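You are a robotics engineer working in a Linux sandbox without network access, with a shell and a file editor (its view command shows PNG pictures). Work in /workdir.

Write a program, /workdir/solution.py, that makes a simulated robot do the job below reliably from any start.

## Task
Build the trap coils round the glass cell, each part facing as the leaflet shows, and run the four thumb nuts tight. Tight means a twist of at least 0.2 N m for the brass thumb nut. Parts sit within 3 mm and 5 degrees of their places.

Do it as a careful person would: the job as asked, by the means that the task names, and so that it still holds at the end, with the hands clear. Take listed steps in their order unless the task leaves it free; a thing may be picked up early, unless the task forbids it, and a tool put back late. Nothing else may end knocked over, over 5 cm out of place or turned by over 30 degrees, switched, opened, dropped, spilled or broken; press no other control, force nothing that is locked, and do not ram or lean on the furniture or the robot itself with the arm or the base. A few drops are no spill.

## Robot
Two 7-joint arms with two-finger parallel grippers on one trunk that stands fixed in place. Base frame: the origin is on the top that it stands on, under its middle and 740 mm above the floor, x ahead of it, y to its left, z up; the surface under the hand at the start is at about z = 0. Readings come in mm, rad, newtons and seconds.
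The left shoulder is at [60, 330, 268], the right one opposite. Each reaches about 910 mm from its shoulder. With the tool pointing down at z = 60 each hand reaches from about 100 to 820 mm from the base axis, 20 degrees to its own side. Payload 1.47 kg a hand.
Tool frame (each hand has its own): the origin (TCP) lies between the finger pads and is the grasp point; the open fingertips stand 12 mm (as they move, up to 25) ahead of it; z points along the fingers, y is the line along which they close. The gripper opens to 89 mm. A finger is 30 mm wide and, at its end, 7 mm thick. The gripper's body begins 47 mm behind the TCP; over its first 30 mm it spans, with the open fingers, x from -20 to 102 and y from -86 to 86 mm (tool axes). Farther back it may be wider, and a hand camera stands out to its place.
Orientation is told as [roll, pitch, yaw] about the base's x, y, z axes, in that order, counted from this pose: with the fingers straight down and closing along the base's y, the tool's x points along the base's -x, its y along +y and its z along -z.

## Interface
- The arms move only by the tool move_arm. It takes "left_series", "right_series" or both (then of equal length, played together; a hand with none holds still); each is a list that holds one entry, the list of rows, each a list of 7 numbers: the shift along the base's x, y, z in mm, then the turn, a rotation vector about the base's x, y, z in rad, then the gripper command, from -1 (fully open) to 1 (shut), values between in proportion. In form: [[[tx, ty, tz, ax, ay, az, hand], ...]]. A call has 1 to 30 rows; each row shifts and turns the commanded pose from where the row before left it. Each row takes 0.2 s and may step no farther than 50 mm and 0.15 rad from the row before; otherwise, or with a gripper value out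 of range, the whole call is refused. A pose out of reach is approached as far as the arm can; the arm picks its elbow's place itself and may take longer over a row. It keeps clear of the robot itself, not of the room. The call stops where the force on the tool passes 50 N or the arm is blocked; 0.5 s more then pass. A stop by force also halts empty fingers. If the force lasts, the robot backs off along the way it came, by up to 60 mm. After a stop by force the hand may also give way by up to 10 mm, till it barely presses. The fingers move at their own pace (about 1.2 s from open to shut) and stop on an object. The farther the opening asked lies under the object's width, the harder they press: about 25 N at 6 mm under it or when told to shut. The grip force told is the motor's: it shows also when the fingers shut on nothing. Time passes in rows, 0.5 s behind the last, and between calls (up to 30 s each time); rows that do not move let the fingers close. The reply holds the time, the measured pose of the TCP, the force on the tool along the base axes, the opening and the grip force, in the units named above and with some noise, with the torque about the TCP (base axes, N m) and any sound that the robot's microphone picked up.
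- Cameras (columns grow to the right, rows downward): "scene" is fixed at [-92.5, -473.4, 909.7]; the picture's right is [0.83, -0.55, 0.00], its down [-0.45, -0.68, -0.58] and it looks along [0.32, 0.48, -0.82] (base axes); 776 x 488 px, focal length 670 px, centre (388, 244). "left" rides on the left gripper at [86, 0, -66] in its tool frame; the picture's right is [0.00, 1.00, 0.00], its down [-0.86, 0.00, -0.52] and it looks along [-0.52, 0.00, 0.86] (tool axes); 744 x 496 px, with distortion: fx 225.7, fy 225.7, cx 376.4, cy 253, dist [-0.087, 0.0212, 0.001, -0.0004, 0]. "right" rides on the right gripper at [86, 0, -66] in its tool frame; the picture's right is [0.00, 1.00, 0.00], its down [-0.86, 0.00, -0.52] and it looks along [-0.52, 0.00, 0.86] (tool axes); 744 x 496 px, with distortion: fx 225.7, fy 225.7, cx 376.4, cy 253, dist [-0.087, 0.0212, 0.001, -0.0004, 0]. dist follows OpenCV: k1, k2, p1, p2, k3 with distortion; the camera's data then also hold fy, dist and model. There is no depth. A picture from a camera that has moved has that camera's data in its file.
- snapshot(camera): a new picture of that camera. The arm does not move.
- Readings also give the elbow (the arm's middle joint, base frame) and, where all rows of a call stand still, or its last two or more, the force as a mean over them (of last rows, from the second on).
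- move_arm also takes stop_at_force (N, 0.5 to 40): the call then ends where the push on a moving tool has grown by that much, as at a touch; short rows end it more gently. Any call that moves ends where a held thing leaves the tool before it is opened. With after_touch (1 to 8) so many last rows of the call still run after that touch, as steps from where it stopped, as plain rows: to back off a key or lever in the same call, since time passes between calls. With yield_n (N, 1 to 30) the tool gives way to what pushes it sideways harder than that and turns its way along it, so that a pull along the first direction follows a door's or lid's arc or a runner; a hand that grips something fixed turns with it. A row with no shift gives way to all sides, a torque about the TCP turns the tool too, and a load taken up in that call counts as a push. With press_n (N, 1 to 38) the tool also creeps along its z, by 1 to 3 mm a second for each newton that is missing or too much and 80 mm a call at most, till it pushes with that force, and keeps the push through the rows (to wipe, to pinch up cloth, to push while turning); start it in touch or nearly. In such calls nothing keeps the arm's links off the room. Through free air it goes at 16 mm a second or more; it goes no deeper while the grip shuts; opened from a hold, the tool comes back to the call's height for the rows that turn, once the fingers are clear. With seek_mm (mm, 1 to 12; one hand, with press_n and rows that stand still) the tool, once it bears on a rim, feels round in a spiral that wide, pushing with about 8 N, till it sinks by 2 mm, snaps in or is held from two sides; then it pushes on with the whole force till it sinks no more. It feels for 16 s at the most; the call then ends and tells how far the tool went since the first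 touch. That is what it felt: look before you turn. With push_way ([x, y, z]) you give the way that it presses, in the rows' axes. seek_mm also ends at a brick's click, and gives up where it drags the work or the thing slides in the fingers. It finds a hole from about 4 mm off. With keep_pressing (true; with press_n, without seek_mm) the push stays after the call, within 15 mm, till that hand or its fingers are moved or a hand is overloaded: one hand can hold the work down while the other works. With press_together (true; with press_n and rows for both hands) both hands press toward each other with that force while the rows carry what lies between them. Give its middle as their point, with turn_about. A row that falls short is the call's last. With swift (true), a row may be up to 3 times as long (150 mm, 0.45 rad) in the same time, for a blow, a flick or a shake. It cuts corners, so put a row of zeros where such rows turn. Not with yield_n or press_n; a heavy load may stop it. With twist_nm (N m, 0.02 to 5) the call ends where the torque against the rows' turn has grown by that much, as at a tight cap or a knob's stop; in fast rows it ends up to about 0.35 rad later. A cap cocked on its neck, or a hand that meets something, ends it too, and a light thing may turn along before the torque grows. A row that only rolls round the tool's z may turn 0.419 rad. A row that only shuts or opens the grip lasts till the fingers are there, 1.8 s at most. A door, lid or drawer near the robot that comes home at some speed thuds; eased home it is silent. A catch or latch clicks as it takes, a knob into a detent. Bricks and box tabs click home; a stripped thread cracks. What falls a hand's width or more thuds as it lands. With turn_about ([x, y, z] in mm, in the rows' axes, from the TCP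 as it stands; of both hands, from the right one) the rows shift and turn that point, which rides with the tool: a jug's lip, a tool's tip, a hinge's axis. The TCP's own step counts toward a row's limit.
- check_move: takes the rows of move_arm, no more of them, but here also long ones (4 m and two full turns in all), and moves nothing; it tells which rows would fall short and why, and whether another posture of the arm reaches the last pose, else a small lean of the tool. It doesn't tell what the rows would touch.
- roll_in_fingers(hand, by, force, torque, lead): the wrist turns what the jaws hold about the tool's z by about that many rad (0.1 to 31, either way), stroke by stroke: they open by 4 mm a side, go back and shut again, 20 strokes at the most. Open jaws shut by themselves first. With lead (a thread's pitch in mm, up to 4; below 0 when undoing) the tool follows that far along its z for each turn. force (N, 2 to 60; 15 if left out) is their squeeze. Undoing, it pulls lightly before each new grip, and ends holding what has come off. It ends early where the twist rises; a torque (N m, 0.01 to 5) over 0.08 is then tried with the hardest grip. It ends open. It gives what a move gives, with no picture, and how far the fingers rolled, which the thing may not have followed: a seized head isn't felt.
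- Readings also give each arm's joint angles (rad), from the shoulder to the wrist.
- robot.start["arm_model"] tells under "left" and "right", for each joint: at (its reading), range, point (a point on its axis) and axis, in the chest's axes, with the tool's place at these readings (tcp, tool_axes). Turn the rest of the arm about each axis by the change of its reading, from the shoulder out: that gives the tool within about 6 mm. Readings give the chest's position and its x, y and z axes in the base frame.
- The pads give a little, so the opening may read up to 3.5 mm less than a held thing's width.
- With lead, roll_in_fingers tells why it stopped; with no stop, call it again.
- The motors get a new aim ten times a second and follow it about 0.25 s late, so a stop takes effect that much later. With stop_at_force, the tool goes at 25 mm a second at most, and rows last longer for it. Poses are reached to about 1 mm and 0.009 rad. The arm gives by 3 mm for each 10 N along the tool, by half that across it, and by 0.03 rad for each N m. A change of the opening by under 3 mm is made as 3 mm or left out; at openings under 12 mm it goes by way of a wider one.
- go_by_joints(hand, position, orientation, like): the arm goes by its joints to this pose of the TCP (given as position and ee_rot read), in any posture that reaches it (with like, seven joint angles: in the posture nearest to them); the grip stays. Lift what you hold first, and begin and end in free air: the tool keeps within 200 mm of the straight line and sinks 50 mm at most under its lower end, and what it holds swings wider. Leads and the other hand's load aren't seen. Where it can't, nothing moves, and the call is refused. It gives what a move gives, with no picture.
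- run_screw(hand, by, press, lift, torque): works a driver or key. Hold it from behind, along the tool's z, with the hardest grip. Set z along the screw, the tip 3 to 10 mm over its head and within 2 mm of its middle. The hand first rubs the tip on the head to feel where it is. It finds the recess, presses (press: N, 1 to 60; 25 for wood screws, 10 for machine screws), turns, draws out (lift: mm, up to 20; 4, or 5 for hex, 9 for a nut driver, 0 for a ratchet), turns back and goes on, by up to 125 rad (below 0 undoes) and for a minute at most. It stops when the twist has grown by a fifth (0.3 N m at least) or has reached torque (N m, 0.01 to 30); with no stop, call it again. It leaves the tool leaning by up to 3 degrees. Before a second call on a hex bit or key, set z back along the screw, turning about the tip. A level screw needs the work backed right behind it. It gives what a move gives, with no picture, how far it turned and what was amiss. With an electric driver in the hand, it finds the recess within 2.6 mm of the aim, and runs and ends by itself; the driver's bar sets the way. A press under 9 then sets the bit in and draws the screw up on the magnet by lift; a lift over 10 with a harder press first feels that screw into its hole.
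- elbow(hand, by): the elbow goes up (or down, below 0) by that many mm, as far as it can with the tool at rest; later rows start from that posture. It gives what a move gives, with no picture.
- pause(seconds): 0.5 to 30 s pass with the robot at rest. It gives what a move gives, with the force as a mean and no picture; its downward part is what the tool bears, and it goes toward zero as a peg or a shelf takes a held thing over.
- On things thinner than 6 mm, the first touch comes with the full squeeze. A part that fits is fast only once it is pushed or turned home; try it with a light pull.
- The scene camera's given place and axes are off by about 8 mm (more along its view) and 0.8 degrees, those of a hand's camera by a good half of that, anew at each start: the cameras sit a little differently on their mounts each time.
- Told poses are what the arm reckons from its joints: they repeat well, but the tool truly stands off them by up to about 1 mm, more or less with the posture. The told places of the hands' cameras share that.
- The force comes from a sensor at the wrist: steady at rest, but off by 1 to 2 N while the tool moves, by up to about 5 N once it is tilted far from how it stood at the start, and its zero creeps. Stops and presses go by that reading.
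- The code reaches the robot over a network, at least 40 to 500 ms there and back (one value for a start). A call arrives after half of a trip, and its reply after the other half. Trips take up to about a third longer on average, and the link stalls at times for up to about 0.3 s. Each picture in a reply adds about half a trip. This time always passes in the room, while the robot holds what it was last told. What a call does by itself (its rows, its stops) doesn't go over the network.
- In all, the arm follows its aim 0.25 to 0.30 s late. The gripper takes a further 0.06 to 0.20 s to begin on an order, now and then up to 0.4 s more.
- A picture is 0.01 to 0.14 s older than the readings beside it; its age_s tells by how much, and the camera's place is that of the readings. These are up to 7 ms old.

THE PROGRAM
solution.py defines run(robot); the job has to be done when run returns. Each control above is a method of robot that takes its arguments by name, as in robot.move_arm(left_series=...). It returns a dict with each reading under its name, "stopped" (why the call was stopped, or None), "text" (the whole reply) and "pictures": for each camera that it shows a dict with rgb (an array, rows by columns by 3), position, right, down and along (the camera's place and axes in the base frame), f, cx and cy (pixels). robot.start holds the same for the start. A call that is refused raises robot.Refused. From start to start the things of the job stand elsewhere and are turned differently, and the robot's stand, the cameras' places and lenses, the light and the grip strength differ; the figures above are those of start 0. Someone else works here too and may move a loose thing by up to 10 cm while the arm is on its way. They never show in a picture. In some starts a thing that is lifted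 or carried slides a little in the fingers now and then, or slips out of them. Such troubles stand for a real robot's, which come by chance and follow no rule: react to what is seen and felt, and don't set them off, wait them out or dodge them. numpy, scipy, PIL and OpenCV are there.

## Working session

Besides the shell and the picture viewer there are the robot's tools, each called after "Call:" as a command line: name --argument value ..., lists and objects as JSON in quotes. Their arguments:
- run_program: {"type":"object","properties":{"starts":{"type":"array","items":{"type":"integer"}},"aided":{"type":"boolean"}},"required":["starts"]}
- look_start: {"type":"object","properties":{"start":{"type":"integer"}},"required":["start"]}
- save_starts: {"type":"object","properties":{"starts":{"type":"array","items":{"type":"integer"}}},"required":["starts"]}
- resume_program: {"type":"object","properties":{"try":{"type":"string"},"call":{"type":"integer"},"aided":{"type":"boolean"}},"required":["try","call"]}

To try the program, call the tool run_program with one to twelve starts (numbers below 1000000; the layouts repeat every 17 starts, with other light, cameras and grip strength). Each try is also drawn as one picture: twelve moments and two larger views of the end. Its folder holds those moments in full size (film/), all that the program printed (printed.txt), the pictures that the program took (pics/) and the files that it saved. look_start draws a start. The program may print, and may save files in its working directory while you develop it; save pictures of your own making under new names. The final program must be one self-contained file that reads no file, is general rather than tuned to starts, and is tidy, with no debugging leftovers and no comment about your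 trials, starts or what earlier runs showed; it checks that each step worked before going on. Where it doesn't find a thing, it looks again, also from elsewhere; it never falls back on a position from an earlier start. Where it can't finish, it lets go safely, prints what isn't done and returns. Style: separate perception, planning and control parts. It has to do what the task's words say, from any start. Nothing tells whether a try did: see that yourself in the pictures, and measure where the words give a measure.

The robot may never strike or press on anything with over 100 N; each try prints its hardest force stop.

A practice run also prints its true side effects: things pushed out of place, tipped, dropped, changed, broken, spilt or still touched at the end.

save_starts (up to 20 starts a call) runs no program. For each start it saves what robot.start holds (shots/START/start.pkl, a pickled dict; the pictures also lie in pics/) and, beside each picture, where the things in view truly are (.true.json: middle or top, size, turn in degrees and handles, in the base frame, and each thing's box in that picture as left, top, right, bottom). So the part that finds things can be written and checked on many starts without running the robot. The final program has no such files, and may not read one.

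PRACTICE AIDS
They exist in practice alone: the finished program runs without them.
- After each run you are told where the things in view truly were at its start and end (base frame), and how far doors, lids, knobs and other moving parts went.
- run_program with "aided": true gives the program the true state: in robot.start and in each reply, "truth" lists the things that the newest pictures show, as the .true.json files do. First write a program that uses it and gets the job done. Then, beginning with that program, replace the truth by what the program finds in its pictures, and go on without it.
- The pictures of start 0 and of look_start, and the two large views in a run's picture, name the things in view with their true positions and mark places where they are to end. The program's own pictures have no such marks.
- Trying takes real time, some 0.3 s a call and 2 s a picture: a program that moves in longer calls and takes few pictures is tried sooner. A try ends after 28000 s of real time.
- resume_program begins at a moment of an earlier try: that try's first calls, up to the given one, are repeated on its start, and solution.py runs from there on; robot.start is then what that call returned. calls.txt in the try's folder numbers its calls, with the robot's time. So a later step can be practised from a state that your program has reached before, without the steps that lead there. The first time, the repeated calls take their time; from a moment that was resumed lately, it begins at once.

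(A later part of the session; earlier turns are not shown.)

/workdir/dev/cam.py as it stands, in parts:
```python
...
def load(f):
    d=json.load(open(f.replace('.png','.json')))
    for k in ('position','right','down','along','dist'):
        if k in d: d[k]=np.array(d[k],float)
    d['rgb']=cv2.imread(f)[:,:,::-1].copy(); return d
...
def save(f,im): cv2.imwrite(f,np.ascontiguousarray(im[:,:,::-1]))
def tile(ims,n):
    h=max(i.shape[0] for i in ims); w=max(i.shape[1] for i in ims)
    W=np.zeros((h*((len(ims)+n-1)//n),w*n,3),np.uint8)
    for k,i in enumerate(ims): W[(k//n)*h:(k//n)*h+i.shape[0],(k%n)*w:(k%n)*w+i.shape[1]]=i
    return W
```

```bash
cd /workdir && cat dev/base.py dev/e1.py dev/cam.py dev/fit0.py
```

```text
import numpy as np, cv2, math, time, pickle, os
from scipy.spatial.transform import Rotation as Rot
np.set_printoptions(precision=2,suppress=True,linewidth=170)
R0=np.array([[-1.,0,0],[0,1,0],[0,0,-1]])
def rpy(r,p,y): return Rot.from_euler('xyz',[r,p,y]).as_matrix()@R0
def rv(R): return Rot.from_matrix(R).as_rotvec()
def rz(a): return Rot.from_euler('z',a).as_matrix()
LOG=[]
class Arm:
    def __init__(s,robot,name,b=(0,0,0)):
        s.r=robot; s.n=name; s.b=np.array(b,float); s.take(robot.start); s.g=1-robot.start[name+'_gripper_width']/44.4; s.g=max(-1,min(1,s.g)); s.sync()
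        if robot.start[name+'_finger_force']>5: s.g=1
        s.sh=np.array([60,330 if name=='left' else -330])
    def sync(s): s.cp=s.p.copy(); s.cR=s.R.copy()
    def take(s,rep):
        s.rep=rep
        s.p=np.array(rep[s.n+'_position'],float)+s.b; s.R=rpy(*rep[s.n+'_ee_rot']); s.F=np.array(rep[s.n+'_ft_force']); s.M=np.array(rep[s.n+'_ft_torque']); s.w=rep[s.n+'_gripper_width']; s.q=rep[s.n+'_joint angles']
    def say(s,t): print(f"{s.rep['clock']:6.1f} {t}: p{s.p} r{s.rep[s.n+'_ee_rot']} F{s.F} M{s.M} w{s.w} f{s.rep[s.n+'_finger_force']}",str(s.rep["stopped"] or "")[:22],s.extra())
    def extra(s): return {k:v for k,v in s.rep.items() if not k.startswith(("left","right","chest","stopped")) and k not in("arm_model","truth","clock",'text','stopped','pictures')} or ''
    def play(s,rows,**kw):
        for i in range(0,len(rows),30):
            ch=[[float(v) for v in r] for r in rows[i:i+30]]
            rep=s.r.move_arm(**{s.n+'_series':[ch]},**kw); s.take(rep)
            for r in ch: s.cp=s.cp+r[:3]; s.cR=Rot.from_rotvec(r[3:6]).as_matrix()@s.cR
            if rep['stopped'] or np.linalg.norm(s.cp-s.p)>4: s.sync()
            if rep['stopped']: break
        return rep
    def go(s,p,R=None,g=None,step=45,rstep=0.14,**kw):
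        R=s.cR if R is None else R
        if g is not None: s.g=g
        d=np.array(p,float)-s.cp; w=rv(R@s.cR.T)
        n=max(1,int(math.ceil(max(np.linalg.norm(d)/step,np.linalg.norm(w)/rstep))))
        return s.play([[*d/n,*w/n,s.g]]*n,**kw)
    def by(s,d,**kw): return s.go(s.cp+d,**kw)
    def az(s,p): return math.atan2(p[1]-s.sh[1],p[0]-s.sh[0])
    def fly(s,p,yaw,g=None):
        if g is not None: s.g=g
        y0=math.atan2(-s.cR[1,0],-s.cR[0,0]); j=s.q[6]*(1 if s.n=='left' else -1); r0=(y0-s.az(s.cp)-j)%(2*math.pi)+j
        r1=(yaw-s.az(p))%(2*math.pi); dy=r1-r0+s.az(p)-s.az(s.cp); d=np.array(p,float)-s.cp
        n=max(1,int(math.ceil(max(np.linalg.norm(d)/45,abs(dy)/0.14))))
        s.play([[*d/n,0,0,dy/n,s.g]]*n)
        if np.linalg.norm(rv(rpy(0,0,yaw)@s.cR.T))>2e-2 or np.linalg.norm(s.cp-p)>0.1: print('fly fix',s.rep['text'][-300:] if s.rep['stopped'] else ''); s.go(p,rpy(0,0,yaw))
    def grip(s,w):
        s.g=1-w/44.4; return s.play([[0,0,0,0,0,0,s.g]])
    def settle(s,p,R,tol=0.35):
        s.go(p,R)
        for i in range(6):
            e=p-s.p; w=rv(R@s.R.T)
            if np.linalg.norm(e[:2])<tol and abs(w[2])<0.005: break
            s.play([[e[0]*.7,e[1]*.7,4,0,0,w[2]*.7,s.g],[0,0,-4,0,0,0,s.g]])
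        print('   settle',i,p-s.p,rv(R@s.R.T)*1000)
    def snap(s,tag=''):
        p=s.r.snapshot(camera=s.n)['pictures'][s.n]; LOG.append((tag,s.n,s.rep,p)); pickle.dump(LOG,open('log.pkl','wb')); return p
S=np.array([363.94,96.75,0]); SY=math.radians(-89.73)
def st(x,y,z): return S+rz(SY)@[x,y,z]
def run(robot):
    L=Arm(robot,'left'); Rr=Arm(robot,'right')
    truth={}
    def note(rep):
        for t in rep.get('truth') or []: truth[(t['name'],tuple(t['centre']))]=t
    def shot(A,tag):
        A.play([[0,0,0,0,0,0,A.g]])
        rep=robot.snapshot(camera=A.n); note(rep); LOG.append((tag,A.n,A.rep,rep['pictures'][A.n]))
    for A in (L,Rr): A.go([A.p[0],A.p[1],max(300,A.p[2])],rpy(0,0,0))
    Rr.fly([330,-560,300],-1.2)
    for A,m in ((L,1),(Rr,-1)):
        P=[(400,150,0),(300,110,90),(280,150,180),(330,480,200),(330,480,270),(420,450,-15)]
        for x,y,yaw in P:
            A.fly([x,m*y,300],m*math.radians(yaw)); shot(A,'survey')
        rings=[t for t in truth.values() if t['size'][1]==99]
        t=min(rings,key=lambda t:np.hypot(t['centre'][0]-330,t['centre'][1]-m*200))
        c=np.array([*t['centre'][:2],140.]); A.fly([*c[:2],300],A.az(c)+3.14)
        for rho in (0.8,2.4,3.9,5.5)[::-m]:
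            A.fly(c,A.az(c)+rho); shot(A,'low')
        A.by([0,0,160]); A.fly([330,m*560,300],m*1.2+m*2)
    pickle.dump((LOG,list(truth.values()),robot.start['arm_model']),open('log.pkl','wb'))
    for t in truth.values():
        if t['centre'][0]<70 and t['centre'][1]<0:
            for A in (Rr,L):
              for yaw in (0,1.57,3.14,4.71):
                c=np.array([*t['centre'][:2],200]); mid=np.array([300,-120,250])
                y0=math.atan2(-A.cR[1,0],-A.cR[0,0]); dy=(yaw-A.az(c))%6.283-(y0-A.az(A.cp))%6.283+A.az(c)-A.az(A.cp)
                t0=time.time()
                r=robot.check_move(**{A.n+'_series':[[[*map(float,mid-A.cp),0,0,dy/2,0],[*map(float,c-mid),0,0,dy/2,0],[0,0,t['centre'][2]*1.5+18-200,0,0,0,0]]]})
                open('check.txt','a').write(f"{t['centre']} {A.n} {yaw} {time.time()-t0:.1f} {({k:v for k,v in r.items() if k not in ('text','truth')})}\n")
import numpy as np, cv2, json, glob
def load(f):
    d=json.load(open(f.replace('.png','.json')))
    for k in ('position','right','down','along','dist'):
        if k in d: d[k]=np.array(d[k],float)
    d['rgb']=cv2.imread(f)[:,:,::-1].copy(); return d
def project(c,P):
    Q=np.asarray(P,float)-c['position']
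    z=Q@c['along']; x=(Q@c['right'])/z; y=(Q@c['down'])/z
    if 'dist' in c:
        k1,k2,p1,p2,k3=c['dist']; r2=x*x+y*y; k=1+r2*(k1+r2*(k2+r2*k3))
        x,y=x*k+2*p1*x*y+p2*(r2+2*x*x), y*k+p1*(r2+2*y*y)+2*p2*x*y
    return np.stack([c['f']*x+c['cx'],c.get('fy',c['f'])*y+c['cy']],-1)
def ortho(c,o,ex,ey,w,h,res,interp=cv2.INTER_CUBIC):
    i,j=np.meshgrid((np.arange(w)-(w-1)/2)*res,(np.arange(h)-(h-1)/2)*res)
    P=np.array(o)+i[...,None]*np.array(ex)+j[...,None]*np.array(ey)
    uv=project(c,P).astype(np.float32)
    return cv2.remap(c['rgb'],uv[...,0],uv[...,1],interp)
def save(f,im): cv2.imwrite(f,np.ascontiguousarray(im[:,:,::-1]))
def tile(ims,n):
    h=max(i.shape[0] for i in ims); w=max(i.shape[1] for i in ims)
    W=np.zeros((h*((len(ims)+n-1)//n),w*n,3),np.uint8)
    for k,i in enumerate(ims): W[(k//n)*h:(k//n)*h+i.shape[0],(k%n)*w:(k%n)*w+i.shape[1]]=i
    return W
import numpy as np, cv2, math, pickle
from scipy.spatial.transform import Rotation as Rot
from scipy.optimize import least_squares
from cam import *
from base import rpy
np.set_printoptions(precision=2,suppress=True,linewidth=170)
N=np.array([[0,1,0],[-0.8548,0,-0.5189],[-0.5189,0,0.8548]]).T
N=Rot.from_matrix(N).as_matrix()
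def camera(l,arm,e,mode):
    c=dict(l[3])
    if mode=='tool':
        R=rpy(*l[2][arm+'_ee_rot']); p=np.array(l[2][arm+'_position'])+R@np.array([86.4,0,-66.5]); C=R@N
    else:
        C=Rot.from_matrix(np.stack([c['right'],c['down'],c['along']],1)).as_matrix(); R=C@N.T; p=c['position']
    C=R@Rot.from_rotvec(np.radians(e[3:6])).as_matrix()@N
    c['position']=p+R@e[:3]; c['right'],c['down'],c['along']=C.T
    return c
def rz(a): return Rot.from_euler('z',a,degrees=True).as_matrix()
def cyl(cx,cy,r,z0,z1,sign,eye,n,keep=None,side=None):
    a=np.arange(n)*2*np.pi/n; D=np.stack([np.cos(a),np.sin(a),0*a],1); P=np.array([cx,cy,0])+r*D
    if side is None: side=(np.sum((eye-P)*D,1)*sign>0)
    P[:,2]=np.where(side,z0,z1); T=np.stack([-D[:,1],D[:,0],0*a],1)
    k=np.ones(n,bool) if keep is None else keep(a)
    return P[k],T[k]
def search(img,uv,nrm,sig):
    s=np.arange(-3*sig-1,3*sig+1.01,0.25)
    Q=(uv[:,None]+s[None,:,None]*nrm[:,None]).astype(np.float32)
    v=cv2.remap(img,Q[...,0],Q[...,1],cv2.INTER_CUBIC)
    g=np.linalg.norm(v[:,4:]-v[:,:-4],axis=2); s=s[2:-2]
    pk=np.zeros_like(g,bool); pk[:,1:-1]=(g[:,1:-1]>=g[:,:-2])&(g[:,1:-1]>g[:,2:])
    w=g*pk*np.exp(-s**2/(2*sig*sig)); k=np.clip(w.argmax(1),1,len(s)-2); i=np.arange(len(k))
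    a,b,c=g[i,k-1],g[i,k],g[i,k+1]
    d=s[k]+0.25*np.clip(0.5*(a-c)/np.minimum(a-2*b+c,-1e-6),-1,1)
    ok=(w.max(1)>6)&(uv[:,0]>5)&(uv[:,0]<738)&(uv[:,1]>5)&(uv[:,1]<300)
    return d,ok
def fit(fn,x,free,imgs,sigs=(5,3,2,1.2,1,1),prior=None):
    x=dict(x)
    def pack(x): return np.concatenate([np.atleast_1d(x[k]).astype(float) for k in free])
    def unpack(v):
        y=dict(x); i=0
        for k in free:
            n=np.size(x[k]); y[k]=v[i:i+n] if np.ndim(x[k]) else v[i]; i+=n
        return y
    for sig in sigs:
        x0=dict(x); M=[]
        for (i,c,P,T) in fn(x,x0):
            uv=project(c,P); t=project(c,P+0.1*T)-uv; t/=np.linalg.norm(t,axis=1)[:,None]+1e-12; n=np.stack([t[:,1],-t[:,0]],1)
            d,ok=search(imgs[i],uv,n,sig); M.append((uv+d[:,None]*n,n,ok))
        def res(v,split=False):
            y=unpack(v)
            r=[np.sum((project(c,P)-q)*n,1)[ok] for (i,c,P,T),(q,n,ok) in zip(fn(y,x0),M)]
            if split: return r
            return np.concatenate(r+([prior(y)] if prior else []))
        o=least_squares(res,pack(x),loss='cauchy',f_scale=sig*0.4,max_nfev=8,diff_step=None); x=unpack(o.x)
    return x,res(o.x,True)
def draw(c,P,k=3,im=None):
    im=cv2.resize(c['rgb'],None,fx=k,fy=k,interpolation=cv2.INTER_CUBIC) if im is None else im
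    for u,v in project(c,P):
        if abs(u)<2000 and abs(v)<2000: cv2.circle(im,(int(round((u+.5)*k-.5)),int(round((v+.5)*k-.5))),1 if k>3 else 0,(0,255,0),-1)
    return im
```

```bash
cd /workdir/dev && cat m1.py m2.py && cat > v1.py <<'E'
import pickle,sys
from cam import *
L,T,_=pickle.load(open(sys.argv[1],'rb'))
ims=[l[3]['rgb'][:400] for l in L if l[0]=='survey']
save('/workdir/pics/t.png',tile(ims[:12],3))
print(L[0][3].keys()); 
for t in T: print(t)
E
python3 v1.py ../runs/011_start0/log.pkl | cut -c1-260; ls ../runs/011_start0/pics | head -5
```

```text
from fit0 import *
log=pickle.load(open('../runs/005_start4/log.pkl','rb'))
imgs=[cv2.GaussianBlur(l[3]['rgb'].astype(np.float32),(0,0),0.6) for l in log]
def ring(kind,x,eye):
    H={'p':8,'r':19,'b':19}[kind]; g=x['g'+kind]; ez={'p':(0,8),'r':(0,x['et']),'b':(19-x['et'],19)}[kind]
    keep=lambda a:(np.abs((np.degrees(a)%90)-45)>16)&(np.abs(np.cos(a))<0.93)|((np.cos(a)*(1 if kind=='p' else -1))>0.93)
    out=[cyl(0,0,g[0],0,H,1,eye,90,keep),cyl(0,0,g[1],0,H,-1,eye,40)]
    for k in range(4):
        b=np.pi/4+k*np.pi/2; cx,cy=g[2]*np.sign(np.cos(b)),g[2]*np.sign(np.sin(b))
        out.append(cyl(cx,cy,g[3],*ez,1,eye,24,lambda a:np.cos(a-b)>-0.3))
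    return np.concatenate([o[0] for o in out]),np.concatenate([o[1] for o in out])
obs=[(0,'r'),(0,'b'),(0,'p1'),(0,'p2'),(1,'p1'),(1,'p2'),(2,'p1'),(2,'b'),(3,'r'),(3,'p2'),(4,'r'),(4,'b'),(4,'p1'),(5,'p1'),(6,'p1'),(8,'p2'),(9,'p2'),(10,'p1'),
 (17,'r'),(17,'b'),(18,'r'),(18,'b'),(19,'b'),(19,'r'),(20,'b'),(21,'b'),(22,'b')]
def c0(x,y,a,o): return np.array([x+o*math.cos(math.radians(a)),y+o*math.sin(math.radians(a)),a])
for mode in ('tool','cam'):
    def fn(x,x0):
        out=[]
        for i,o in obs:
            arm='left' if i<17 else 'right'; key=o+('R' if i>=17 else '')
            c=camera(log[i],arm,x[arm],mode); c0_=camera(log[i],arm,x0[arm],mode)
            eye=rz(x0[key][2]).T@(c0_['position']-[*x0[key][:2],0])
            P,T=ring(o[0],x,eye); R=rz(x[key][2])
            out.append((i,c,P@R.T+[*x[key][:2],0],T@R.T))
        return out
    x=dict(left=np.zeros(6),right=np.zeros(6),r=c0(276,-92,-75,-4.2),b=c0(430,-77,-134,-4.2),p1=c0(405,345,-92,6.2),p2=c0(228,279,11,6.2),et=4.0)
    x['rR']=x['r'];x['bR']=x['b']; t=dict(x)
    for k in 'prb': x['g'+k]=np.array([44,18,40,9.5])
    x,r=fit(fn,x,['left','right','r','b','p1','p2','rR','bR'],imgs,(6,4,3,2))
    x,r=fit(fn,x,list(x),imgs,(1.5,1,1))
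    print(mode)
    for k,v in x.items(): print('  ',k,v,v-t[k] if k in('r','b','p1','p2','rR','bR') else '')
    print('  med abs',np.array([np.median(np.abs(a)) if len(a) else 0 for a in r]))
    pickle.dump(x,open(f'/tmp/x_{mode}.pkl','wb'))
from fit0 import *
log=pickle.load(open('../runs/005_start4/log.pkl','rb'))
X=pickle.load(open('/tmp/x_cam.pkl','rb'))
for f in ('005','008','010','012','014','017','019'):
    log.append((0,0,0,load(f'../runs/003_start4/pics/{f}_left.png')))
cams=[camera(l,'',X['right' if 17<=i<23 else 'left'],'cam') for i,l in enumerate(log)]
imgs=[cv2.GaussianBlur(l[3]['rgb'].astype(np.float32),(0,0),0.6) for l in log]
def seg(a,b,n):
    a=np.array(a,float);b=np.array(b,float); t=(np.arange(n)+.5)/n
    return a+t[:,None]*(b-a),np.tile((b-a)/np.linalg.norm(b-a),(n,1))
def box(lo,hi,eye,n=12,sil=None):
    B=np.array([lo,hi],float); out=[]
    for ax in range(3):
        u,v=(ax+1)%3,(ax+2)%3
        for i in (0,1):
            for j in (0,1):
                fu=(eye[u]-sil[i][u])*(2*i-1)>0; fv=(eye[v]-sil[j][v])*(2*j-1)>0
                if fu!=fv:
                    a=np.zeros(3);a[u]=B[i,u];a[v]=B[j,v];b=a.copy();a[ax]=B[0,ax];b[ax]=B[1,ax]; out.append(seg(a,b,n))
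    return out
def shaft(cx,cy,r,z0,z1,eye,n):
    d=eye[:2]-[cx,cy]; d/=np.linalg.norm(d); s=np.array([-d[1],d[0]])
    return [seg([*(np.array([cx,cy])+k*r*s),z0],[*(np.array([cx,cy])+k*r*s),z1],n) for k in (1,-1)]
def cat(o): return np.concatenate([a[0] for a in o]),np.concatenate([a[1] for a in o])
def run(model,x,views,sigs,show,k=3,w=110):
    def fn(x,x0):
        out=[]
        for i in views:
            eye=rz(x0['p'][2]).T@(cams[i]['position']-[*x0['p'][:2],0]); P,T=cat(model(x,x0,eye)); R=rz(x['p'][2])
            out.append((i,cams[i],P@R.T+[*x['p'][:2],0],T@R.T))
        return out
    x,r=fit(fn,x,[k for k in x if not k.startswith('_')],imgs,sigs); print(x,np.array([np.median(np.abs(a)) if len(a) else 0 for a in r]))
    ims=[]
    for i,c,P,T in fn(x,x):
        if i in show:
            u,v=np.median(project(c,P),0); im=draw(c,P,k); ims.append(cv2.getRectSubPix(im,(2*w*k,2*w*k),(u*k,v*k)))
    return ims
def stand(x,x0,eye):
    f=lambda b:([-b[0],b[1],0],[b[0],b[2],b[3]])
    o=box(*f(x['b']),eye,20,f(x0['b']))
    g=lambda x:([-x['c'][0],x['c'][1],x['b'][3]],[x['c'][0],x['c'][2],x['c'][3]])
    o+=box(*g(x),eye,12,g(x0))
    a,r,h=x['r']
    for sx in(1,-1):
        for sy in (1,-1):
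            o+=shaft(sx*a,sy*a,r,20,108,eye,16)
            d=np.arctan2(sy*40-eye[1],sx*40-eye[0]); o.append(cyl(sx*a,sy*a,r,h,h,1,eye,12,lambda t:np.cos(t-d)>0.5))
    return o
if __name__=='__main__':
    ims=run(stand,dict(p=np.array([365,97,-90.]),b=np.array([72,-67,107,14.]),c=np.array([19,47,103,50.]),r=np.array([40,3,114.])),[0,1,2,3,4],(3,2,1.5,1,1),[1,4],3,120)
    def cell(x,x0,eye):
        f=lambda b:([-b[0],b[1],0],[b[0],59,b[2]])
        g=lambda b:([-b[0],-59,b[1]],[b[0],8,b[2]])
        o=box(*f(x['b']),eye,14,f(x0['b']))+box(*g(x['g']),eye,14,g(x0['g']))
        o.append(cyl(0,x['k'][0],x['k'][1],x['k'][2],x['k'][3],1,eye,30))
        return o
    ims+=run(cell,dict(p=np.array([248,458,83.]),b=np.array([15,12,30.]),g=np.array([11,4,26.]),k=np.array([39,11,36,44.])),[5,7,8,9],(3,2,1.5,1,1),[5,9],6,60)
    save('/tmp/a.png',tile(ims,2))
dict_keys(['position', 'right', 'down', 'along', 'f', 'cx', 'cy', 'fy', 'dist', 'model', 'age_s', 'rgb'])
{'name': 'coil stand', 'centre': [380.0, 109.0, 57.0], 'size': [144.0, 174.0, 114.0], 'yaw': -9.0, 'tilt': 0, 'foot_top_z': [0.0, 114.0]}
{'name': 'copper cooling plate', 'centre': [80.0, 182.0, 4.0], 'size': [112.0, 99.0, 8.0], 'yaw': 101.0, 'tilt': 0, 'foot_top_z': [0.0, 8.0]}
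{'name': 'red coil', 'centre': [269.0, -69.0, 10.0], 'size': [108.0, 99.0, 19.0], 'yaw': -95.0, 'tilt': 0, 'foot_top_z': [0.0, 19.0]}
{'name': 'glass vacuum cell', 'centre': [218.0, 98.0, 22.0], 'size': [30.0, 118.0, 44.0], 'yaw': 24.0, 'tilt': 0, 'foot_top_z': [0.0, 44.0]}
{'name': 'blue coil', 'centre': [401.0, -70.0, 10.0], 'size': [108.0, 99.0, 19.0], 'yaw': 3.0, 'tilt': 0, 'foot_top_z': [0.0, 19.0]}
{'name': 'copper cooling plate', 'centre': [363.0, 339.0, 4.0], 'size': [112.0, 99.0, 8.0], 'yaw': 67.0, 'tilt': 0, 'foot_top_z': [0.0, 8.0]}
{'name': 'black spacer', 'centre': [103.0, -45.0, 29.0], 'size': [16.0, 16.0, 58.0], 'yaw': 155.0, 'tilt': 0, 'foot_top_z': [0.0, 58.0]}
{'name': 'black spacer', 'centre': [397.0, -159.0, 29.0], 'size': [16.0, 16.0, 58.0], 'yaw': -152.0, 'tilt': 0, 'foot_top_z': [0.0, 58.0]}
{'name': 'black spacer', 'centre': [400.0, -335.0, 7.0], 'size': [16.0, 16.0, 58.0], 'yaw': 179.0, 'tilt': 90, 'foot_top_z': [-3.0, 18.0]}
{'name': 'black spacer', 'centre': [305.0, -331.0, 29.0], 'size': [16.0, 16.0, 58.0], 'yaw': -25.0, 'tilt': 0, 'foot_top_z': [0.0, 58.0]}
{'name': 'brass thumb nut', 'centre': [134.0, -88.0, 8.0], 'size': [26.0, 26.0, 15.0], 'yaw': 5.0, 'tilt': 0, 'foot_top_z': [0.0, 15.0]}
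{'name': 'brass thumb nut', 'centre': [290.0, -164.0, 8.0], 'size': [26.0, 26.0, 15.0], 'yaw': 22.0, 'tilt': 0, 'foot_top_z': [0.0, 15.0]}
{'name': 'brass thumb nut', 'centre': [235.0, -305.0, 11.0], 'size': [26.0, 26.0, 15.0], 'yaw': -122.0, 'tilt': 43, 'foot_top_z': [-6.0, 27.0]}
{'name': 'brass thumb nut', 'centre': [374.0, -233.0, 16.0], 'size': [26.0, 26.0, 15.0], 'yaw': -155.0, 'tilt': 0, 'foot_top_z': [8.0, 23.0]}
{'name': 'coil leaflet', 'centre': [605.0, 113.0, 133.0], 'size': [420.0, 193.0, 265.0], 'yaw': -88.0, 'tilt': 0, 'foot_top_z': [0.0, 265.0]}
{'name': 'peg board', 'centre': [340.0, -245.0, 12.0], 'size': [104.0, 210.0, 24.0], 'yaw': -90.0, 'tilt': 0, 'foot_top_z': [0.0, 24.0]}
{'name': 'orange photodiode', 'centre': [87.0, -832.0, 56.0], 'size': [32.0, 33.0, 90.0], 'yaw': -90.0, 'tilt': 0, 'foot_top_z': [11.0, 101.0]}
{'name': 'splitter cube', 'centre': [239.0, -832.0, 45.0], 'size': [34.0, 34.0, 67.0], 'yaw': -90.0, 'tilt': 0, 'foot_top_z': [11.0, 78.0]}
000_left.json
000_left.png
000_right.json
000_right.png
000_scene.json
```

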